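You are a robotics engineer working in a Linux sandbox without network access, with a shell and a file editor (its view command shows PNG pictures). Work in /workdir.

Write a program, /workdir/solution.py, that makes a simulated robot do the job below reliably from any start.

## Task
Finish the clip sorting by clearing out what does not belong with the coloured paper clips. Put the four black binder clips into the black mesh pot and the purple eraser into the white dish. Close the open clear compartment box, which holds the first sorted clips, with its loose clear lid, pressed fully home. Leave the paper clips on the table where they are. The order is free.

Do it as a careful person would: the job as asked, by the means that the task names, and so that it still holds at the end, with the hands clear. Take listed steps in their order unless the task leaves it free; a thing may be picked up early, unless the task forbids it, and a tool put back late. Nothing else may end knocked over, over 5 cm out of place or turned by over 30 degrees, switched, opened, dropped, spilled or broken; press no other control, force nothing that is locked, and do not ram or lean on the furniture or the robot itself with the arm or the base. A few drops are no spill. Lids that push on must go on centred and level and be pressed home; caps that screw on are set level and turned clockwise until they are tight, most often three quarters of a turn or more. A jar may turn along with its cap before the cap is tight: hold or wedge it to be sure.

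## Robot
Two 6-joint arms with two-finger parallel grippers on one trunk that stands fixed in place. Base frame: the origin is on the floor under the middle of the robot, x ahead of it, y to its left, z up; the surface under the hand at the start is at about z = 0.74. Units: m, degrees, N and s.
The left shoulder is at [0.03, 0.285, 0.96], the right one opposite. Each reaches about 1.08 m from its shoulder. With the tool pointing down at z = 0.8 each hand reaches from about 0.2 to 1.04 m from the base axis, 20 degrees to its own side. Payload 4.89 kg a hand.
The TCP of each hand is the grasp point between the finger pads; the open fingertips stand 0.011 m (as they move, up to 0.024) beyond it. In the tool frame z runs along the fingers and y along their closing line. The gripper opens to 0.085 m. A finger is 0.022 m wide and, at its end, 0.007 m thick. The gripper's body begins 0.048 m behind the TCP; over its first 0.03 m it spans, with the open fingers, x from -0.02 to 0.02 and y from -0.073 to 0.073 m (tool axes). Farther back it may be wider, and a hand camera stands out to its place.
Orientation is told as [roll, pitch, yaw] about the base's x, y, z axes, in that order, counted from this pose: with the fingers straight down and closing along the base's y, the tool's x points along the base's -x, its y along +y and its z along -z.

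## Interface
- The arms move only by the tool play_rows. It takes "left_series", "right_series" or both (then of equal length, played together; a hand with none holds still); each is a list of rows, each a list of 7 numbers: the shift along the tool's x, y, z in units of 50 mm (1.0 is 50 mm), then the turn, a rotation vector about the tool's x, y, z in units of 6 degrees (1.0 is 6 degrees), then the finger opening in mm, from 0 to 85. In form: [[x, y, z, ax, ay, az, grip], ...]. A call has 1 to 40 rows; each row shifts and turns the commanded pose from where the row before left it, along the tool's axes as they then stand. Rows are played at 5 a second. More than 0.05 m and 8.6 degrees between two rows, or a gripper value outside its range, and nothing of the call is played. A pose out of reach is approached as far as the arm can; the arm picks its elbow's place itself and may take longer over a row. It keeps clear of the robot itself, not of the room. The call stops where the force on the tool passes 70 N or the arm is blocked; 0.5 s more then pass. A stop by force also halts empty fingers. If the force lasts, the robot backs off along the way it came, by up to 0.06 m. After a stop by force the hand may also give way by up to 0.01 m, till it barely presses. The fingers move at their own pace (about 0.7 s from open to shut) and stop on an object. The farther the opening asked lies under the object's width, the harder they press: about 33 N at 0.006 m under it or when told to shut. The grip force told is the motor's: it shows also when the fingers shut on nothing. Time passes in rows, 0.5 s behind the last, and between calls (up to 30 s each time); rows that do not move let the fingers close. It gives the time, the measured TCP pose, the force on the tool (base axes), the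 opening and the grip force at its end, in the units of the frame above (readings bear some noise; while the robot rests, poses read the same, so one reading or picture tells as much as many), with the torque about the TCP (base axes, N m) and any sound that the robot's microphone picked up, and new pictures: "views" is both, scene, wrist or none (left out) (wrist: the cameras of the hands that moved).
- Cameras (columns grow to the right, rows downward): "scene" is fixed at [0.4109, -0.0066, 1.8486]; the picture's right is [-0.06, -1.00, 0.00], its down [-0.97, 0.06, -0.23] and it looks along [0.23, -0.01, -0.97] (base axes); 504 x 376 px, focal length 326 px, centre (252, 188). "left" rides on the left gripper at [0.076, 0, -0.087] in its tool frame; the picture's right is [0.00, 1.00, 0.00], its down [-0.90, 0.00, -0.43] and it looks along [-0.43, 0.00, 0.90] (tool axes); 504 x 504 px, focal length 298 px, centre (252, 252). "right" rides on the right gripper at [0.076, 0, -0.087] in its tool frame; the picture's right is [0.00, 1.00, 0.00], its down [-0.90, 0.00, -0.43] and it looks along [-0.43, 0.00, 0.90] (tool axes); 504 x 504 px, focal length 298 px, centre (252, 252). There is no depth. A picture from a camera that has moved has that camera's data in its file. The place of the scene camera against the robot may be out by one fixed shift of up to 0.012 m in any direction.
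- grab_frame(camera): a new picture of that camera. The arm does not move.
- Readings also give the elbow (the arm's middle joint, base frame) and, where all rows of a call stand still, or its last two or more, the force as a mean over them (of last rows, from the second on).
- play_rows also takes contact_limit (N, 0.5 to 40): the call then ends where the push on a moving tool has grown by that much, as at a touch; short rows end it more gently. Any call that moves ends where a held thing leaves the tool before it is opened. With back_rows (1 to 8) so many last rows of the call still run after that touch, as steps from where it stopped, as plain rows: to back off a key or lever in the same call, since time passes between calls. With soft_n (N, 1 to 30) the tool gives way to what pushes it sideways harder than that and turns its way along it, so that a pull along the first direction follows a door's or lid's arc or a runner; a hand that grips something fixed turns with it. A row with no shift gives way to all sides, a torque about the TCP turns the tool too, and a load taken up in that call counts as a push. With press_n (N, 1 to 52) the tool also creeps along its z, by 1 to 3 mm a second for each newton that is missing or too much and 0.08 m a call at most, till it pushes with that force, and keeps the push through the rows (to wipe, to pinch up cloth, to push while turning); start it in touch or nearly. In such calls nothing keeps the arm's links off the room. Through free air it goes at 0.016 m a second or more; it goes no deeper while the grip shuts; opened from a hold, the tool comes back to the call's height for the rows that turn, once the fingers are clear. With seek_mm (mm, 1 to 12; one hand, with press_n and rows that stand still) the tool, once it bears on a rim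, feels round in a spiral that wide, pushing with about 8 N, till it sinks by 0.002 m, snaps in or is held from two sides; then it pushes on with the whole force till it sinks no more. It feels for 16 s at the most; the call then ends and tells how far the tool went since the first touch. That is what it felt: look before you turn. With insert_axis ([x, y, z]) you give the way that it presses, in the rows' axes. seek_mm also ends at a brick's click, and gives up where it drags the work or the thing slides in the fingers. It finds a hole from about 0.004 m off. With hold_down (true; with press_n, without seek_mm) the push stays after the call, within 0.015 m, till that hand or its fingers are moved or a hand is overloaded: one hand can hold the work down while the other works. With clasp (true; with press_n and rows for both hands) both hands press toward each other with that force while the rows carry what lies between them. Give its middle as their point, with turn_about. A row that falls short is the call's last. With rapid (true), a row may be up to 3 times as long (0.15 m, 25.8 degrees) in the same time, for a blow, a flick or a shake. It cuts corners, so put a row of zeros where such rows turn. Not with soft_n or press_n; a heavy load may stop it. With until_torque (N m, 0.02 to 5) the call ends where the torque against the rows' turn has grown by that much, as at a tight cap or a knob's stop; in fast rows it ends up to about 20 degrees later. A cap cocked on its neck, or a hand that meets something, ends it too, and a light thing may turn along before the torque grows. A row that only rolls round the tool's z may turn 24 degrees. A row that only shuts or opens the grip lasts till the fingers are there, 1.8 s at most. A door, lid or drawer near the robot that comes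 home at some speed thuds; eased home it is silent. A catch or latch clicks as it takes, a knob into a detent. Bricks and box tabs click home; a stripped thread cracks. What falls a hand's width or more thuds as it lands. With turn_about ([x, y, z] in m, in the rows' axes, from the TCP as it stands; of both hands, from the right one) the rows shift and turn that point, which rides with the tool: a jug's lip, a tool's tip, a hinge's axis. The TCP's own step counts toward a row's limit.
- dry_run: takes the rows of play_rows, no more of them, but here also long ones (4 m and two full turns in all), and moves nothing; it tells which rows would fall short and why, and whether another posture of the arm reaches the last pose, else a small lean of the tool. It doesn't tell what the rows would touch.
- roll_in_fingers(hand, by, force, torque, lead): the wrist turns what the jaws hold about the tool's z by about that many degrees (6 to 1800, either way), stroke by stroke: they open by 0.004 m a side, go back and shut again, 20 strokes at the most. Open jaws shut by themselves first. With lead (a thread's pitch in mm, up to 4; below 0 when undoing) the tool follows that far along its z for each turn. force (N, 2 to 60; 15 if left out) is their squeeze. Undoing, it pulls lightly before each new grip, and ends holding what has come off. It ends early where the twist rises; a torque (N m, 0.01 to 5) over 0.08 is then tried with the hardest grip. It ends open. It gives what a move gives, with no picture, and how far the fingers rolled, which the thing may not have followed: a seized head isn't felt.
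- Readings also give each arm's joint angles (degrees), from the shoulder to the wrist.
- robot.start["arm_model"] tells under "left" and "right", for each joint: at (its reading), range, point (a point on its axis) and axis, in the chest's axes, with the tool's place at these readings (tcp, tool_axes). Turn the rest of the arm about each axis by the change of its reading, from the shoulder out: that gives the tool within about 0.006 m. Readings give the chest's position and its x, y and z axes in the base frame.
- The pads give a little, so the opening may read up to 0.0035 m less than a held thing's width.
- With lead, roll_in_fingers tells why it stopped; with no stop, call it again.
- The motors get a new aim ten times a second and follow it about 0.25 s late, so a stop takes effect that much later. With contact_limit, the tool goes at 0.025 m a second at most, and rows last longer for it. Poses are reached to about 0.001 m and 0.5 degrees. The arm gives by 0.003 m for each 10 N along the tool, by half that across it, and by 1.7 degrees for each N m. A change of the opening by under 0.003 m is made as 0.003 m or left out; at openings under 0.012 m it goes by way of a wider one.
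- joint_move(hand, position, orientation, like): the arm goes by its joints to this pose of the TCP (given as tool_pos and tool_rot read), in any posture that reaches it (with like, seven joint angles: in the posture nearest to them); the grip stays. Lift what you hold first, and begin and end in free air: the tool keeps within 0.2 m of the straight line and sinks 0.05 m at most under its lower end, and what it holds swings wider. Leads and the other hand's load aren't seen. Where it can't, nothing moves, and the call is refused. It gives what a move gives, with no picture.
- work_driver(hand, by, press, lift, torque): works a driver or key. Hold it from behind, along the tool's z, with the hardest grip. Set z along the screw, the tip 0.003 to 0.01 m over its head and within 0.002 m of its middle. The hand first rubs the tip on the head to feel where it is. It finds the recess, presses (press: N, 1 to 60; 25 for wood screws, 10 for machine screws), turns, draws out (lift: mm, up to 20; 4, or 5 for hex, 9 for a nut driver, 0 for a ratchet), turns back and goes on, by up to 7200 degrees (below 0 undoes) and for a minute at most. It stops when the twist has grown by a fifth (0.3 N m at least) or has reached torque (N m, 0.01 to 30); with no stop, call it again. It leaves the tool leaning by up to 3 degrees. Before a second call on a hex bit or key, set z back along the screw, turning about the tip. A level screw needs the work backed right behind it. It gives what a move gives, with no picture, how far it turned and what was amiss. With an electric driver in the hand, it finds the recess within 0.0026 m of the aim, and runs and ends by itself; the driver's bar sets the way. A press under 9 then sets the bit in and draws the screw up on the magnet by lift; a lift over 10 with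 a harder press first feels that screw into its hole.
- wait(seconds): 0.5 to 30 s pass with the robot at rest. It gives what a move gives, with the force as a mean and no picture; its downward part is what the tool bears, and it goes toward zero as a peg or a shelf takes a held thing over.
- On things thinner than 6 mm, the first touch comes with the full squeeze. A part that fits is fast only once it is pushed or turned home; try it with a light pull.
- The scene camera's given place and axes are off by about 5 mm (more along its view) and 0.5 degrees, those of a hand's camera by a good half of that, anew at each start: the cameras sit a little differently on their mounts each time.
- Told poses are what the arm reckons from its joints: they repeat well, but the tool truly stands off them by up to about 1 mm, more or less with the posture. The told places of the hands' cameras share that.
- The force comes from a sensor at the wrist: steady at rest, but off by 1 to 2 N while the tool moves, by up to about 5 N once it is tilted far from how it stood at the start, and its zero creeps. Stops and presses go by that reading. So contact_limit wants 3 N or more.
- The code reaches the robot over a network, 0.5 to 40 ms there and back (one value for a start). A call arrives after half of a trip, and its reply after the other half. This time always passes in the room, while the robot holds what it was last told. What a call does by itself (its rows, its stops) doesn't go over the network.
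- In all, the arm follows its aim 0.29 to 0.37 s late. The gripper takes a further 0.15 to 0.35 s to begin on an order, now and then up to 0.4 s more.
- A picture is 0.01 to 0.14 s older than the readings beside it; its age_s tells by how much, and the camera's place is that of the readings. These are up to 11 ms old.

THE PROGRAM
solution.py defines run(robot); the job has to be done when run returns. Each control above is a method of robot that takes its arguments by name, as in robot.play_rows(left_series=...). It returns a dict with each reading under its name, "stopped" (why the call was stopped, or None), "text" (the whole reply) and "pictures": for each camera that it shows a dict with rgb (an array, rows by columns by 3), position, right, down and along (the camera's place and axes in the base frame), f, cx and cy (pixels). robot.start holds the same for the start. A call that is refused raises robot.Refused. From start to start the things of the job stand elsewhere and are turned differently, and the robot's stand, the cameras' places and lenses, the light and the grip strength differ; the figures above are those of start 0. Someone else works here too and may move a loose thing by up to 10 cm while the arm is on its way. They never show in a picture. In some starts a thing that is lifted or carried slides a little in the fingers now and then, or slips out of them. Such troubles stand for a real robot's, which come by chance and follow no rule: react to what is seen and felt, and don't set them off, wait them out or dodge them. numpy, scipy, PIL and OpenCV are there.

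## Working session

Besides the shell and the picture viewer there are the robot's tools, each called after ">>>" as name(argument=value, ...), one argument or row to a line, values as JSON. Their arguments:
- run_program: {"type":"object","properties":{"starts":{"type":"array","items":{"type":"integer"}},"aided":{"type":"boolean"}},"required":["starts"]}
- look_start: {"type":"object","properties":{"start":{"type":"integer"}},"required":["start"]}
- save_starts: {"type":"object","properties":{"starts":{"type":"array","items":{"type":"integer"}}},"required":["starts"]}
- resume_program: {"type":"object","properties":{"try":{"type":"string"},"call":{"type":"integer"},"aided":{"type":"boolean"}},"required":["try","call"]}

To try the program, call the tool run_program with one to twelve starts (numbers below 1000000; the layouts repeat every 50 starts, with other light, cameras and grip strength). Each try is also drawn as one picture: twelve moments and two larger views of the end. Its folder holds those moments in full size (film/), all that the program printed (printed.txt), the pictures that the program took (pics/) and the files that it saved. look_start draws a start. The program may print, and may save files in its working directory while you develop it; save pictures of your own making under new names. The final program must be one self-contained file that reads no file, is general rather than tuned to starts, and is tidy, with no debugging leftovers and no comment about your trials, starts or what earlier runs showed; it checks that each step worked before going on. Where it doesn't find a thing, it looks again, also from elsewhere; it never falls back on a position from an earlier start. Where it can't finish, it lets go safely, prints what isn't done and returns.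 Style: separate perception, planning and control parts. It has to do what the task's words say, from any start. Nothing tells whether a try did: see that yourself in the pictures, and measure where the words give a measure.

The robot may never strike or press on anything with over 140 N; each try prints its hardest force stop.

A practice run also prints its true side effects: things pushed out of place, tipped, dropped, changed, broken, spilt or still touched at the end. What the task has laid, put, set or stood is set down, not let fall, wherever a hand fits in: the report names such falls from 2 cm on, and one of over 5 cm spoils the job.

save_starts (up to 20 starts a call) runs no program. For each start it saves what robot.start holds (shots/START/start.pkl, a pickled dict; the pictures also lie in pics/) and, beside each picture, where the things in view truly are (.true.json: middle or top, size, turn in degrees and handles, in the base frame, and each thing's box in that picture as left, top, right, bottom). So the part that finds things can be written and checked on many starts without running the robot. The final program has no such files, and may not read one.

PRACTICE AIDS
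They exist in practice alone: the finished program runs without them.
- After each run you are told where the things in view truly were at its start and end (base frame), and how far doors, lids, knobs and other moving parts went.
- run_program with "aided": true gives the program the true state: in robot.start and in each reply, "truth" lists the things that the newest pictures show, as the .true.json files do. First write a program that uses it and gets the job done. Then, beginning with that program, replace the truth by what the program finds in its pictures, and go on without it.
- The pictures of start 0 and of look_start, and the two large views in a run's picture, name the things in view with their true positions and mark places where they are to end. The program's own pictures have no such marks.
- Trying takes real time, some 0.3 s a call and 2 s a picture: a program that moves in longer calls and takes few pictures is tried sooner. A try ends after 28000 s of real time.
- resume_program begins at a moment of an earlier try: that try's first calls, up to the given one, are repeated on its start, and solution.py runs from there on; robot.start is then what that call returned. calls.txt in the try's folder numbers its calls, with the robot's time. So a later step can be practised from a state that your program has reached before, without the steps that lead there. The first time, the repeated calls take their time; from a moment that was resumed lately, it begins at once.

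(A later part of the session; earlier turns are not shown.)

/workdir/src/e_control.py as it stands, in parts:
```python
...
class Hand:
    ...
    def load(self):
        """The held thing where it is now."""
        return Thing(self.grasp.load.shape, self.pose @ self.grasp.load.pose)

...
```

>>> run_program(
  starts=[48,348,342,345,344,305,337,312,306,311],
  aided=false,
)

```text
start 48: the program ran to its end; ended at 531 s after 227 calls; force stops 0; side effects: none; picture: runs/049_start48/film.png
truly, at the start (base frame, m): compartment box middle [0.44, 0.153, 0.75], turned -90.0 degrees; binder clip middle [0.84, -0.04, 0.748], turned -90.0 degrees; pen pot middle [0.463, -0.217, 0.789], turned 139.0 degrees; binder clip middle [0.725, 0.011, 0.748], turned -176.0 degrees; binder clip middle [0.771, 0.322, 0.748], turned -142.0 degrees; binder clip middle [0.561, 0.074, 0.748], turned 95.0 degrees; eraser middle [0.802, 0.224, 0.746], turned 6.0 degrees; weighing dish middle [0.882, -0.247, 0.752], turned 127.0 degrees; power key middle [0.668, -0.195, 0.757], slid to -0.0 (shut 0.0, open 0.002); tare key middle [0.668, -0.275, 0.757], slid to -0.0 (shut 0.0, open 0.002); counting scale middle [0.71, -0.235, 0.751], turned -90.0 degrees; pick-up magnet middle [0.7, -0.46, 0.77], turned -90.0 degrees; paper clip middle [0.453, 0.181, 0.743], turned -90.0 degrees; paper clip middle [0.427, 0.181, 0.743], turned -90.0 degrees; box lid middle [0.49, -0.01, 0.743], turned -90.0 degrees; paper clip middle [0.453, 0.119, 0.743], turned -90.0 degrees
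truly, at the end (base frame, m): compartment box middle [0.445, 0.148, 0.75], turned -90.0 degrees; binder clip middle [0.461, -0.222, 0.765], turned -77.0 degrees; pen pot middle [0.464, -0.216, 0.789], turned 137.0 degrees; binder clip middle [0.451, -0.217, 0.756], turned 165.0 degrees; binder clip middle [0.465, -0.224, 0.772], turned -176.0 degrees; binder clip middle [0.459, -0.213, 0.752], turned 67.0 degrees; eraser middle [0.884, -0.247, 0.763], turned -22.0 degrees; weighing dish middle [0.883, -0.248, 0.752], turned 128.0 degrees
truly, parts that move: power key slides from 0 (shut) to 2 (open) mm: -0 at the start, -0 to -0 on the way, -0 at the end; tare key slides from 0 (shut) to 2 (open) mm: -0 at the start, -0 to -0 on the way, -0 at the end; blue-edged board turns from 4 (shut) to -50 (open) degrees: 0 at the start, 0 to 0 on the way, 0 at the end
Looking again, since the fingers missed the binder clip.
The job is done.

start 348: the program ran to its end; ended at 524 s after 223 calls; force stops 0; side effects: none; picture: runs/049_start348/film.png
truly, at the start (base frame, m): compartment box middle [0.44, 0.153, 0.75], turned -90.0 degrees; binder clip middle [0.84, -0.04, 0.748], turned -90.0 degrees; pen pot middle [0.463, -0.217, 0.789], turned 139.0 degrees; binder clip middle [0.725, 0.011, 0.748], turned -176.0 degrees; binder clip middle [0.771, 0.322, 0.748], turned -142.0 degrees; binder clip middle [0.561, 0.074, 0.748], turned 95.0 degrees; eraser middle [0.802, 0.224, 0.746], turned 6.0 degrees; weighing dish middle [0.882, -0.247, 0.752], turned 127.0 degrees; tare key middle [0.668, -0.275, 0.757], slid to -0.0 (shut 0.0, open 0.002); counting scale middle [0.71, -0.235, 0.751], turned -90.0 degrees; power key middle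 [0.668, -0.195, 0.757], slid to -0.0 (shut 0.0, open 0.002); pick-up magnet middle [0.7, -0.46, 0.77], turned -90.0 degrees; short cardboard screen middle [0.988, -0.446, 0.935], turned -90.0 degrees; paper clip middle [0.453, 0.181, 0.743], turned -90.0 degrees; computer mouse middle [0.9, -0.398, 0.763], turned -82.0 degrees; outer white lead middle [0.818, 0.455, 0.743]
truly, at the end (base frame, m): compartment box middle [0.444, 0.148, 0.75], turned -91.0 degrees; binder clip middle [0.466, -0.232, 0.76], turned -100.0 degrees; pen pot middle [0.464, -0.217, 0.789], turned 138.0 degrees; binder clip middle [0.455, -0.217, 0.757], turned 178.0 degrees; binder clip middle [0.475, -0.222, 0.787], turned 177.0 degrees; binder clip middle [0.461, -0.209, 0.752], turned 106.0 degrees; eraser middle [0.886, -0.248, 0.762], turned -37.0 degrees; weighing dish middle [0.886, -0.248, 0.752], turned 128.0 degrees
truly, parts that move: tare key slides from 0 (shut) to 2 (open) mm: -0 at the start, -0 to -0 on the way, -0 at the end; power key slides from 0 (shut) to 2 (open) mm: -0 at the start, -0 to -0 on the way, -0 at the end
Looking again, since the binder clip slipped from the fingers.
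The job is done.

start 342: the program ran to its end; ended at 1692 s after 679 calls; force stops 0; side effects: none; picture: runs/049_start342/film.png
truly, at the start (base frame, m): compartment box middle [0.54, 0.153, 0.75], turned -90.0 degrees; binder clip middle [0.951, -0.066, 0.748], turned -52.0 degrees; pen pot middle [0.541, -0.214, 0.789], turned 105.0 degrees; binder clip middle [0.822, 0.053, 0.748], turned -17.0 degrees; binder clip middle [0.895, 0.301, 0.748], turned 51.0 degrees; binder clip middle [0.637, 0.094, 0.748], turned 60.0 degrees; eraser middle [0.883, 0.207, 0.746], turned 83.0 degrees; weighing dish middle [1.067, -0.162, 0.752], turned 166.0 degrees; paper clip middle [0.527, 0.18, 0.743], turned -90.0 degrees; paper clip middle [0.553, 0.18, 0.743], turned -90.0 degrees; paper clip middle [0.527, 0.119, 0.743], turned -90.0 degrees; paper clip middle [0.553, 0.119, 0.743], turned -90.0 degrees; box lid middle [0.59, -0.01, 0.743], turned -90.0 degrees
truly, at the end (base frame, m): compartment box middle [0.545, 0.148, 0.75], turned -90.0 degrees; binder clip middle [0.55, -0.215, 0.768], turned -57.0 degrees; pen pot middle [0.538, -0.215, 0.789], turned 103.0 degrees; binder clip middle [0.538, -0.202, 0.758], turned -69.0 degrees; binder clip middle [0.897, 0.298, 0.748], turned 50.0 degrees; binder clip middle [0.534, -0.21, 0.752], turned 39.0 degrees; eraser middle [1.068, -0.161, 0.761], turned 14.0 degrees; weighing dish middle [1.069, -0.162, 0.752], turned 166.0 degrees
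truly, parts that move: power key slides from 0 (shut) to 2 (open) mm: -0 at the start, -0 to -0 on the way, -0 at the end; tare key slides from 0 (shut) to 2 (open) mm: -0 at the start, -0 to -0 on the way, -0 at the end; blue-edged board turns from 4 (shut) to -50 (open) degrees: 0 at the start, 0 to 0 on the way, 0 at the end; wide cable flap turns from 0 (shut) to 100 (open) degrees: -0 at the start, -0 to -0 on the way, -0 at the end
Looking again, since the binder clip does not stay where it can be taken.
Looking again, since the binder clip does not stay where it can be taken.
Looking again, since the binder clip does not stay where it can be taken.
Looking again, since the binder clip does not stay where it can be taken.
Looking again, since the binder clip does not stay where it can be taken.
Looking again, since the binder clip does not stay where it can be taken.
Not done: binder clips not known to be in the pot: 1.

start 345: the program ran to its end; ended at 468 s after 200 calls; force stops 0; side effects: none; picture: runs/049_start345/film.png
truly, at the start (base frame, m): compartment box middle [0.54, 0.053, 0.75], turned -90.0 degrees; binder clip middle [0.905, -0.153, 0.748], turned 102.0 degrees; pen pot middle [0.624, -0.218, 0.789], turned 129.0 degrees; binder clip middle [0.815, -0.121, 0.748], turned -100.0 degrees; binder clip middle [0.88, 0.175, 0.748], turned 129.0 degrees; binder clip middle [0.748, -0.03, 0.748], turned 169.0 degrees; eraser middle [1.06, 0.108, 0.746], turned 57.0 degrees; weighing dish middle [0.925, -0.297, 0.752], turned 87.0 degrees; power key middle [0.768, -0.295, 0.757], slid to -0.0 (shut 0.0, open 0.002); tare key middle [0.768, -0.375, 0.757], slid to -0.0 (shut 0.0, open 0.002); paper clip middle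 [0.553, 0.08, 0.743], turned -90.0 degrees; paper clip middle [0.527, 0.08, 0.743], turned -90.0 degrees; counting scale middle [0.81, -0.335, 0.751], turned -90.0 degrees; box lid middle [0.59, -0.11, 0.743], turned -90.0 degrees; paper clip middle [0.553, 0.019, 0.743], turned -90.0 degrees; paper clip middle [0.527, 0.019, 0.743], turned -90.0 degrees
truly, at the end (base frame, m): compartment box middle [0.545, 0.047, 0.75], turned -90.0 degrees; binder clip middle [0.626, -0.223, 0.766], turned 61.0 degrees; pen pot middle [0.624, -0.217, 0.789], turned 130.0 degrees; binder clip middle [0.631, -0.217, 0.752], turned -101.0 degrees; binder clip middle [0.615, -0.221, 0.774], turned 78.0 degrees; binder clip middle [0.634, -0.222, 0.758], turned 166.0 degrees; eraser middle [0.925, -0.296, 0.763], turned 30.0 degrees; weighing dish middle [0.926, -0.296, 0.752], turned 87.0 degrees
truly, parts that move: power key slides from 0 (shut) to 2 (open) mm: -0 at the start, -0 to -0 on the way, -0 at the end; tare key slides from 0 (shut) to 2 (open) mm: -0 at the start, -0 to -0 on the way, -0 at the end; blue-edged board turns from 4 (shut) to -50 (open) degrees: 0 at the start, 0 to 0 on the way, 0 at the end
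The job is done.

start 344: the program ran to its end; ended at 467 s after 198 calls; force stops 0; side effects: none; picture: runs/049_start344/film.png
truly, at the start (base frame, m): compartment box middle [0.49, 0.103, 0.75], turned -90.0 degrees; binder clip middle [0.864, -0.099, 0.748], turned -58.0 degrees; pen pot middle [0.553, -0.164, 0.789], turned 173.0 degrees; binder clip middle [0.743, -0.054, 0.748], turned 179.0 degrees; binder clip middle [0.814, 0.229, 0.748], turned 70.0 degrees; binder clip middle [0.632, 0.018, 0.748], turned -68.0 degrees; eraser middle [0.947, 0.206, 0.746], turned 79.0 degrees; weighing dish middle [0.739, -0.149, 0.752], turned 32.0 degrees; box lid middle [0.54, -0.06, 0.743], turned -90.0 degrees; power key middle [0.718, -0.245, 0.757], slid to -0.0 (shut 0.0, open 0.002); paper clip middle [0.503, 0.13, 0.743], turned -90.0 degrees; tare key middle [0.718, -0.325, 0.757], slid to -0.0 (shut 0.0, open 0.002); paper clip middle [0.477, 0.131, 0.743], turned -90.0 degrees; counting scale middle [0.76, -0.285, 0.751], turned -90.0 degrees; paper clip middle [0.503, 0.069, 0.743], turned -90.0 degrees; paper clip middle [0.477, 0.069, 0.743], turned -90.0 degrees
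truly, at the end (base frame, m): compartment box middle [0.49, 0.105, 0.75], turned -90.0 degrees; binder clip middle [0.565, -0.171, 0.765], turned -44.0 degrees; pen pot middle [0.554, -0.165, 0.789], turned 173.0 degrees; binder clip middle [0.565, -0.167, 0.756], turned -175.0 degrees; binder clip middle [0.561, -0.16, 0.772], turned 43.0 degrees; binder clip middle [0.552, -0.165, 0.752], turned -80.0 degrees; eraser middle [0.74, -0.149, 0.762], turned 46.0 degrees; weighing dish middle [0.74, -0.149, 0.752], turned 31.0 degrees
truly, parts that move: power key slides from 0 (shut) to 2 (open) mm: -0 at the start, -0 to -0 on the way, -0 at the end; tare key slides from 0 (shut) to 2 (open) mm: -0 at the start, -0 to -0 on the way, -0 at the end; blue-edged board turns from 4 (shut) to -50 (open) degrees: 0 at the start, 0 to 0 on the way, 0 at the end
The job is done.

start 305: the program ran to its end; ended at 555 s after 233 calls; force stops 0; side effects: none; picture: runs/049_start305/film.png
truly, at the start (base frame, m): compartment box middle [0.49, 0.053, 0.75], turned -90.0 degrees; binder clip middle [0.907, -0.124, 0.748], turned -42.0 degrees; pen pot middle [0.494, -0.271, 0.789], turned 116.0 degrees; binder clip middle [0.806, -0.081, 0.748], turned 123.0 degrees; binder clip middle [0.85, 0.18, 0.748], turned -149.0 degrees; binder clip middle [0.613, -0.03, 0.748], turned 21.0 degrees; eraser middle [0.724, -0.094, 0.746], turned -2.0 degrees; weighing dish middle [1.042, -0.246, 0.752], turned 127.0 degrees; tare key middle [0.718, -0.375, 0.757], slid to -0.0 (shut 0.0, open 0.002); power key middle [0.718, -0.295, 0.757], slid to -0.0 (shut 0.0, open 0.002); counting scale middle [0.76, -0.335, 0.751], turned -90.0 degrees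; pick-up magnet middle [0.75, -0.56, 0.77], turned -90.0 degrees; paper clip middle [0.503, 0.08, 0.743], turned -90.0 degrees; paper clip middle [0.477, 0.081, 0.743], turned -90.0 degrees; box lid middle [0.54, -0.11, 0.743], turned -90.0 degrees; paper clip middle [0.503, 0.019, 0.743], turned -90.0 degrees
truly, at the end (base frame, m): compartment box middle [0.495, 0.048, 0.75], turned -90.0 degrees; binder clip middle [0.496, -0.263, 0.77], turned -46.0 degrees; pen pot middle [0.495, -0.272, 0.789], turned 116.0 degrees; binder clip middle [0.491, -0.259, 0.757], turned 94.0 degrees; binder clip middle [0.497, -0.266, 0.78], turned -172.0 degrees; binder clip middle [0.496, -0.266, 0.752], turned -2.0 degrees; eraser middle [1.043, -0.246, 0.761], turned -3.0 degrees; weighing dish middle [1.043, -0.246, 0.752], turned 127.0 degrees
truly, parts that move: tare key slides from 0 (shut) to 2 (open) mm: -0 at the start, -0 to -0 on the way, -0 at the end; power key slides from 0 (shut) to 2 (open) mm: -0 at the start, -0 to -0 on the way, -0 at the end; blue-edged board turns from 4 (shut) to -50 (open) degrees: 0 at the start, 0 to 0 on the way, 0 at the end; wide cable flap turns from 0 (shut) to 100 (open) degrees: -0 at the start, -0 to -0 on the way, -0 at the end; narrow cable flap turns from 0 (shut) to 100 (open) degrees: -0 at the start, -0 to -0 on the way, -0 at the end
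Looking again, since the fingers missed the binder clip.
The job is done.

start 337: the program ran to its end; ended at 561 s after 248 calls; force stops 0; side effects: none; picture: runs/049_start337/film.png
truly, at the start (base frame, m): compartment box middle [0.49, 0.053, 0.75], turned -90.0 degrees; binder clip middle [0.89, -0.14, 0.748], turned -90.0 degrees; pen pot middle [0.559, -0.229, 0.789], turned -153.0 degrees; binder clip middle [0.836, -0.073, 0.748], turned -76.0 degrees; binder clip middle [0.833, 0.221, 0.748], turned 93.0 degrees; binder clip middle [0.665, -0.005, 0.748], turned -42.0 degrees; eraser middle [0.779, 0.155, 0.746], turned 69.0 degrees; weighing dish middle [1.075, -0.186, 0.752], turned -80.0 degrees; paper clip middle [0.503, 0.08, 0.743], turned -90.0 degrees; paper clip middle [0.477, 0.081, 0.743], turned -90.0 degrees; paper clip middle [0.503, 0.019, 0.743], turned -90.0 degrees; paper clip middle [0.477, 0.019, 0.743], turned -90.0 degrees; power key middle [0.718, -0.295, 0.757], slid to -0.0 (shut 0.0, open 0.002); tare key middle [0.718, -0.375, 0.757], slid to -0.0 (shut 0.0, open 0.002); box lid middle [0.54, -0.11, 0.743], turned -90.0 degrees
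truly, at the end (base frame, m): compartment box middle [0.494, 0.048, 0.75], turned -90.0 degrees; binder clip middle [0.576, -0.211, 0.76], turned 9.0 degrees; pen pot middle [0.558, -0.228, 0.789], turned -153.0 degrees; binder clip middle [0.567, -0.236, 0.761], turned -87.0 degrees; binder clip middle [0.558, -0.235, 0.776], turned 76.0 degrees; binder clip middle [0.563, -0.227, 0.752], turned -60.0 degrees; eraser middle [1.077, -0.185, 0.762], turned 14.0 degrees; weighing dish middle [1.076, -0.185, 0.752], turned -80.0 degrees
truly, parts that move: power key slides from 0 (shut) to 2 (open) mm: -0 at the start, -0 to -0 on the way, -0 at the end; tare key slides from 0 (shut) to 2 (open) mm: -0 at the start, -0 to -0 on the way, -0 at the end; blue-edged board turns from 4 (shut) to -50 (open) degrees: 0 at the start, 0 to 0 on the way, 0 at the end; wide cable flap turns from 0 (shut) to 100 (open) degrees: -0 at the start, -0 to -0 on the way, -0 at the end; narrow cable flap turns from 0 (shut) to 100 (open) degrees: -0 at the start, -0 to -0 on the way, -0 at the end
Looking again, since the lid slipped from the fingers.
The job is done.

start 312: the program ran to its end; ended at 440 s after 190 calls; force stops 0; side effects: none; picture: runs/049_start312/film.png
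truly, at the start (base frame, m): compartment box middle [0.34, 0.053, 0.75], turned -90.0 degrees; binder clip middle [0.762, -0.111, 0.748], turned -83.0 degrees; pen pot middle [0.522, -0.183, 0.789], turned -103.0 degrees; binder clip middle [0.672, -0.055, 0.748], turned -121.0 degrees; binder clip middle [0.677, 0.197, 0.748], turned 30.0 degrees; binder clip middle [0.416, -0.03, 0.748], turned 87.0 degrees; eraser middle [0.605, 0.116, 0.746], turned 133.0 degrees; weighing dish middle [0.921, -0.088, 0.752], turned -134.0 degrees; counting scale middle [0.61, -0.335, 0.751], turned -90.0 degrees; power key middle [0.568, -0.295, 0.757], slid to -0.0 (shut 0.0, open 0.002); tare key middle [0.568, -0.375, 0.757], slid to -0.0 (shut 0.0, open 0.002); short cardboard screen middle [0.888, -0.546, 0.935], turned -90.0 degrees; computer mouse middle [0.8, -0.498, 0.763], turned -82.0 degrees; paper clip middle [0.353, 0.081, 0.743], turned -90.0 degrees; pick-up magnet middle [0.6, -0.56, 0.77], turned -90.0 degrees; paper clip middle [0.353, 0.019, 0.743], turned -90.0 degrees
truly, at the end (base frame, m): compartment box middle [0.345, 0.048, 0.75], turned -90.0 degrees; binder clip middle [0.53, -0.177, 0.769], turned -92.0 degrees; pen pot middle [0.522, -0.183, 0.789], turned -102.0 degrees; binder clip middle [0.518, -0.178, 0.762], turned -139.0 degrees; binder clip middle [0.534, -0.179, 0.775], turned 2.0 degrees; binder clip middle [0.515, -0.182, 0.752], turned 83.0 degrees; eraser middle [0.92, -0.09, 0.762], turned 72.0 degrees; weighing dish middle [0.921, -0.09, 0.752], turned -134.0 degrees
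truly, parts that move: power key slides from 0 (shut) to 2 (open) mm: -0 at the start, -0 to -0 on the way, -0 at the end; tare key slides from 0 (shut) to 2 (open) mm: -0 at the start, -0 to -0 on the way, -0 at the end; blue-edged board turns from 4 (shut) to -50 (open) degrees: 0 at the start, 0 to 0 on the way, 0 at the end
The job is done.

start 306: the program ran to its end; ended at 457 s after 203 calls; force stops 0; side effects: none; picture: runs/049_start306/film.png
truly, at the start (base frame, m): compartment box middle [0.34, 0.053, 0.75], turned -90.0 degrees; binder clip middle [0.727, -0.156, 0.748], turned 111.0 degrees; pen pot middle [0.58, -0.18, 0.789], turned 142.0 degrees; binder clip middle [0.65, -0.06, 0.748], turned -60.0 degrees; binder clip middle [0.655, 0.152, 0.748], turned 122.0 degrees; binder clip middle [0.556, -0.018, 0.748], turned 36.0 degrees; eraser middle [0.791, 0.188, 0.746], turned -38.0 degrees; weighing dish middle [0.92, -0.192, 0.752], turned -108.0 degrees; power key middle [0.568, -0.295, 0.757], slid to -0.0 (shut 0.0, open 0.002); counting scale middle [0.61, -0.335, 0.751], turned -90.0 degrees; tare key middle [0.568, -0.375, 0.757], slid to -0.0 (shut 0.0, open 0.002); box lid middle [0.39, -0.11, 0.743], turned -90.0 degrees; outer white lead middle [0.718, 0.355, 0.743]; inner white lead middle [0.708, 0.377, 0.743]
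truly, at the end (base frame, m): compartment box middle [0.335, 0.049, 0.75], turned -89.0 degrees; binder clip middle [0.574, -0.169, 0.764], turned 105.0 degrees; pen pot middle [0.58, -0.18, 0.789], turned 142.0 degrees; binder clip middle [0.577, -0.184, 0.752], turned -60.0 degrees; binder clip middle [0.572, -0.19, 0.773], turned 95.0 degrees; binder clip middle [0.587, -0.18, 0.756], turned 45.0 degrees; eraser middle [0.92, -0.193, 0.761], turned -61.0 degrees; weighing dish middle [0.92, -0.192, 0.752], turned -107.0 degrees
truly, parts that move: power key slides from 0 (shut) to 2 (open) mm: -0 at the start, -0 to -0 on the way, -0 at the end; tare key slides from 0 (shut) to 2 (open) mm: -0 at the start, -0 to -0 on the way, -0 at the end; blue-edged board turns from 4 (shut) to -50 (open) degrees: 0 at the start, 0 to 0 on the way, 0 at the end; wide cable flap turns from 0 (shut) to 100 (open) degrees: -0 at the start, -0 to -0 on the way, -0 at the end
The job is done.

start 311: the program ran to its end; ended at 390 s after 178 calls; force stops 0; side effects: none; picture: runs/049_start311/film.png
truly, at the start (base frame, m): compartment box middle [0.49, 0.103, 0.75], turned -90.0 degrees; binder clip middle [0.89, -0.09, 0.748], turned -90.0 degrees; pen pot middle [0.575, -0.258, 0.789], turned -128.0 degrees; binder clip middle [0.767, -0.063, 0.748], turned -35.0 degrees; binder clip middle [0.86, 0.197, 0.748], turned -78.0 degrees; binder clip middle [0.571, 0.033, 0.748], turned -19.0 degrees; eraser middle [0.791, 0.156, 0.746], turned -104.0 degrees; weighing dish middle [1.043, -0.238, 0.752], turned -142.0 degrees; paper clip middle [0.503, 0.13, 0.743], turned -90.0 degrees; paper clip middle [0.477, 0.131, 0.743], turned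 -90.0 degrees; paper clip middle [0.503, 0.069, 0.743], turned -90.0 degrees; paper clip middle [0.477, 0.069, 0.743], turned -90.0 degrees; power key middle [0.718, -0.245, 0.757], slid to -0.0 (shut 0.0, open 0.002); tare key middle [0.718, -0.325, 0.757], slid to -0.0 (shut 0.0, open 0.002); box lid middle [0.54, -0.06, 0.743], turned -90.0 degrees
truly, at the end (base frame, m): compartment box middle [0.495, 0.098, 0.75], turned -90.0 degrees; binder clip middle [0.587, -0.241, 0.763], turned 156.0 degrees; pen pot middle [0.575, -0.258, 0.789], turned -128.0 degrees; binder clip middle [0.581, -0.266, 0.752], turned -82.0 degrees; binder clip middle [0.579, -0.25, 0.781], turned -79.0 degrees; binder clip middle [0.589, -0.257, 0.758], turned -21.0 degrees; eraser middle [1.044, -0.238, 0.761], turned -168.0 degrees; weighing dish middle [1.043, -0.238, 0.752], turned -142.0 degrees
truly, parts that move: power key slides from 0 (shut) to 2 (open) mm: -0 at the start, -0 to -0 on the way, -0 at the end; tare key slides from 0 (shut) to 2 (open) mm: -0 at the start, -0 to -0 on the way, -0 at the end; blue-edged board turns from 4 (shut) to -50 (open) degrees: 0 at the start, 0 to 0 on the way, 0 at the end
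The job is done.
```

```bash
cd /workdir && cat > dev/lowpics.py <<'E'
import glob,json,sys
for j in sorted(glob.glob(f'/workdir/runs/{sys.argv[1]}/pics/*.json')):
    d=json.load(open(j))
    if d['position'][2]<1.02: print(j.split('/')[-1][:-5], d['position'],end='; ')
E
python3 dev/lowpics.py 049_start342 | cut -c1-1700; echo; sed -n 105,150p runs/049_start342/calls.txt | awk '{printf "%s %s %s; ", $1,$2,substr($4,1,4)}'; echo; python3 dev/lowpics.py 049_start48; echo;  sed -n 105,130p runs/049_start48/calls.txt | awk '{printf "%s %s %s; ", $1,$2,substr($4,1,4)}'; echo; python3 dev/lowpics.py 049_start305; echo;  sed -n 58,135p runs/049_start305/calls.txt | awk '{printf "%s %s %s; ", $1,$2,substr($4,1,4)}'
```

```text
051_left [0.5897, -0.0865, 0.8926]; 059_left [0.5889, -0.0867, 0.8902]; 062_left [0.5392, 0.0745, 0.8919]; 079_right [0.7141, 0.0486, 0.8961]; 085_right [0.7155, 0.0471, 0.8947]; 087_right [0.5926, -0.2822, 0.9677]; 091_right [0.5921, -0.2831, 0.9231]; 095_right [0.5916, -0.283, 0.9674]; 099_left [0.8396, 0.1126, 0.8993]; 105_left [0.8384, 0.1139, 0.9006]; 108_left [0.5887, -0.1669, 0.9712]; 111_left [0.5884, -0.1646, 0.9235]; 115_left [0.588, -0.1643, 0.971]; 120_right [0.986, -0.0406, 0.9092]; 127_right [0.9861, -0.0396, 0.9116]; 129_right [0.601, -0.1806, 0.9761]; 133_right [0.6, -0.1827, 0.9225]; 137_right [0.5995, -0.1826, 0.9771]; 141_left [0.8773, 0.1854, 0.8695]; 150_left [0.864, 0.2693, 0.9208]; 152_left [0.8788, 0.1853, 0.8685]; 162_left [0.8647, 0.2691, 0.9207]; 164_left [0.8786, 0.1853, 0.8684]; 173_left [0.8633, 0.2691, 0.9208]; 175_left [0.8789, 0.1848, 0.8698]; 224_left [0.8786, 0.1844, 0.8689]; 234_left [0.8725, 0.2629, 0.9162]; 236_left [0.8784, 0.1852, 0.8693]; 245_left [0.8723, 0.2633, 0.9157]; 247_left [0.8787, 0.1854, 0.8688]; 256_left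 [0.8711, 0.2627, 0.9169]; 258_left [0.8782, 0.1846, 0.869]; 305_left [0.8788, 0.1831, 0.869]; 313_left [0.8632, 0.2669, 0.9202]; 315_left [0.8796, 0.1837, 0.8681]; 324_left [0.7545, 0.3599, 0.8674]; 326_left [0.8776, 0.1841, 0.8685]; 335_left [0.7544, 0.3602, 0.8681]; 337_left [0.8778, 0.1843, 0.8684]; 384_left [0.8788, 0.1834, 0.8682]; 392_left [0.8642, 0.2672, 0.9207]; 394_left [0.8807, 0.1835, 0.8681]; 403_left [0.8644, 0.2678, 0.9204]; 405_left [0.88, 0.1838, 0.8688]; 413_left [0.7542, 0.3604, 0.8678]; 415_left [0.8774, 0.184, 0.8689]; 461_left [0.8801, 0.183, 0.8681]; 470_left [0.7623, 0.3544, 0.8778]; 472_left [0.

105 255.4 play; 106 255.4 grab; 107 256.5 play; 108 260.5 play; 109 260.6 grab; 110 262.2 play; 111 264.3 play; 112 266.2 play; 113 266.2 grab; 114 275.1 play; 115 280.8 play; 116 280.8 grab; 117 282.7 play; 118 284.2 play; 119 287.7 play; 120 288.6 play; 121 293.4 play; 122 295.3 play; 123 300.0 play; 124 300.0 grab; 125 307.3 play; 126 307.3 grab; 127 309.5 play; 128 311.0 play; 129 314.3 play; 130 315.2 play; 131 320.0 play; 132 321.9 play; 133 326.6 play; 134 326.6 grab; 135 333.6 play; 136 333.6 grab; 137 335.8 play; 138 337.2 play; 139 340.6 play; 140 341.4 play; 141 346.5 play; 142 348.4 play; 143 353.0 play; 144 353.1 grab; 145 360.1 play; 146 360.1 grab; 147 362.3 play; 148 363.7 play; 149 367.1 play; 150 368.0 play; 
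051_left [0.4888, 0.0662, 0.8919]; 058_left [0.4901, 0.067, 0.8919]; 061_left [0.439, 0.2269, 0.8911]; 074_left [0.4982, 0.0686, 0.8987]; 123_left [0.5953, 0.0836, 0.8967]; 129_left [0.5969, 0.0857, 0.8994]; 131_left [0.5434, -0.2387, 0.9716]; 134_left [0.5455, -0.2373, 0.9252]; 139_left [0.545, -0.237, 0.9713]; 143_left [0.7278, -0.0494, 0.8997]; 148_left [0.7294, -0.0477, 0.9007]; 150_left [0.438, -0.2793, 0.9722]; 154_left [0.4383, -0.278, 0.9236]; 158_left [0.4375, -0.2782, 0.9715]; 163_right [0.7505, -0.0401, 0.898]; 168_right [0.7492, -0.0408, 0.899]; 170_right [0.3793, -0.2051, 0.9712]; 174_right [0.3799, -0.2052, 0.9247]; 178_right [0.3794, -0.2052, 0.9719]; 181_left [0.6654, 0.2792, 0.8688]; 191_left [0.7363, 0.2623, 0.9104]; 197_left [0.735, 0.2623, 0.9104]; 199_left [0.4447, -0.2837, 0.9772]; 202_left [0.4454, -0.2829, 0.9236]; 207_left [0.4458, -0.2831, 0.9772]; 210_right [0.6902, 0.2101, 0.8595]; 216_right [0.6885, 0.2111, 0.8607]; 218_right [0.7781, -0.2058, 0.8667]; 224_right [0.7785, -0.2038, 0.8675]; 
105 258.0 play; 106 258.0 grab; 107 262.9 play; 108 262.9 grab; 109 263.9 play; 110 267.4 play; 111 267.4 grab; 112 269.1 play; 113 270.9 play; 114 272.8 play; 115 272.8 grab; 116 283.0 play; 117 288.2 play; 118 288.2 grab; 119 289.6 play; 120 293.0 play; 121 295.1 play; 122 296.9 play; 123 296.9 grab; 124 302.5 play; 125 302.5 grab; 126 303.5 play; 127 307.1 play; 128 307.2 grab; 129 308.8 play; 130 310.6 play; 
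051_left [0.5403, -0.2266, 1.0136]; 053_left [0.5397, -0.1864, 0.9594]; 056_left [0.5401, -0.1866, 0.8915]; 063_left [0.5402, -0.1865, 0.8914]; 066_left [0.4889, -0.0271, 0.8918]; 082_right [0.6464, -0.1121, 0.898]; 088_right [0.6457, -0.1136, 0.8967]; 091_right [0.4966, -0.3531, 0.9704]; 094_right [0.4957, -0.3539, 0.9247]; 099_right [0.495, -0.3539, 0.9697]; 103_right [0.8817, -0.0307, 0.8972]; 108_right [0.8829, -0.0294, 0.8962]; 111_right [0.5722, -0.2383, 0.9681]; 114_right [0.5739, -0.238, 0.9238]; 118_right [0.5737, -0.2381, 0.9687]; 121_right [0.9497, -0.0752, 0.8974]; 126_right [0.9508, -0.0744, 0.8971]; 129_right [0.5523, -0.2282, 0.9698]; 132_right [0.5527, -0.2273, 0.9236]; 136_right [0.5523, -0.2273, 0.9701]; 140_left [0.8152, 0.1927, 0.9281]; 185_right [0.7698, 0.1206, 0.8674]; 197_left [0.7197, 0.2559, 0.8675]; 202_left [0.7233, 0.2566, 0.8683]; 205_left [0.5062, -0.1927, 0.9837]; 208_left [0.5069, -0.1961, 0.9229]; 212_left [0.5065, -0.1967, 0.9847]; 216_right [0.6184, -0.0874, 0.8679]; 221_right [0.6165, -0.0889, 0.8691]; 223_right [0.9306, -0.2326, 0.8676]; 231_right [0.9312, -0.231, 0.8684]; 
58 142.8 play; 59 144.7 play; 60 147.0 play; 61 148.9 play; 62 149.9 play; 63 155.7 play; 64 162.9 play; 65 163.8 play; 66 163.8 grab; 67 165.2 play; 68 168.7 play; 69 170.8 play; 70 172.7 play; 71 172.7 grab; 72 177.4 play; 73 177.4 grab; 74 178.5 play; 75 182.0 play; 76 182.0 grab; 77 184.2 play; 78 186.1 play; 79 187.7 play; 80 187.7 grab; 81 197.3 play; 82 201.6 play; 83 201.6 grab; 84 203.0 play; 85 206.3 play; 86 208.4 play; 87 210.3 play; 88 210.3 grab; 89 216.6 play; 90 216.6 grab; 91 217.7 play; 92 221.2 play; 93 221.2 grab; 94 222.8 play; 95 224.6 play; 96 226.5 play; 97 226.5 grab; 98 231.9 play; 99 231.9 grab; 100 233.3 play; 101 236.6 play; 102 238.8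 play; 103 240.6 play; 104 240.6 grab; 105 246.8 play; 106 246.8 grab; 107 247.9 play; 108 251.4 play; 109 251.4 grab; 110 253.1 play; 111 255.0 play; 112 257.0 play; 113 257.0 grab; 114 266.2 play; 115 273.8 play; 116 273.8 grab; 117 275.2 play; 118 278.5 play; 119 280.1 play; 120 281.6 play; 121 285.5 play; 122 291.9 play; 123 291.9 grab; 124 293.8 play; 125 293.8 grab; 126 296.7 play; 127 296.7 grab; 128 298.6 play; 129 298.6 grab; 130 299.9 play; 131 299.9 grab; 132 304.4 play; 133 304.4 grab; 134 311.9 play; 135 311.9 grab; 
```

```bash
cd /workdir; ls; ls dev; wc -l src/*.py; ls -d */ | head -50
```

```text
dev
pics
runs
shots
solution.py
src
start0
view
b48.png
build.sh
c211.py
carry.py
clear.py
common.py
droplog.py
endcheck.png
endcheck.py
final_v1.py
final_v2.py
inhand.py
job_survey.py
lib.py
lib0.py
lidlog.sh
looks.py
lowpics.py
map48.pkl
maperr.py
maps
med.py
mkmaps.py
mont.py
screens.py
simplan.py
slides.py
src_backup_ctx0424
summ.py
t1.py
t10.py
t11.py
t12.py
t13.py
t14.py
t15.py
t16.py
t17.py
t18.py
t19.py
t2.py
t20.py
t21.py
t22.py
t23.py
t24.py
t25.py
t26.py
t27.py
t28.py
t29.py
t3.py
t30.py
t31.py
t32.py
t33.py
t34.py
t35.py
t36.py
t37.py
t38.py
t39.py
t4.py
t40.py
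t41.py
t42.py
t48.py
t5.py
t6.py
t7.py
t8.py
t9.py
tab.py
trace.py
wall.py
x_drop.py
x_drop2.py
x_lid.py
x_lidonly.py
x_look.py
x_pot.py
x_resume.py
x_servo.py
x_slide.py
   19 src/a_head.py
  244 src/b_models.py
  190 src/c1_view.py
  247 src/c2_fit.py
   64 src/c3_table.py
  461 src/d_plan.py
  121 src/e_control.py
  390 src/f_job.py
 1736 total
dev/
pics/
runs/
shots/
src/
start0/
view/
```

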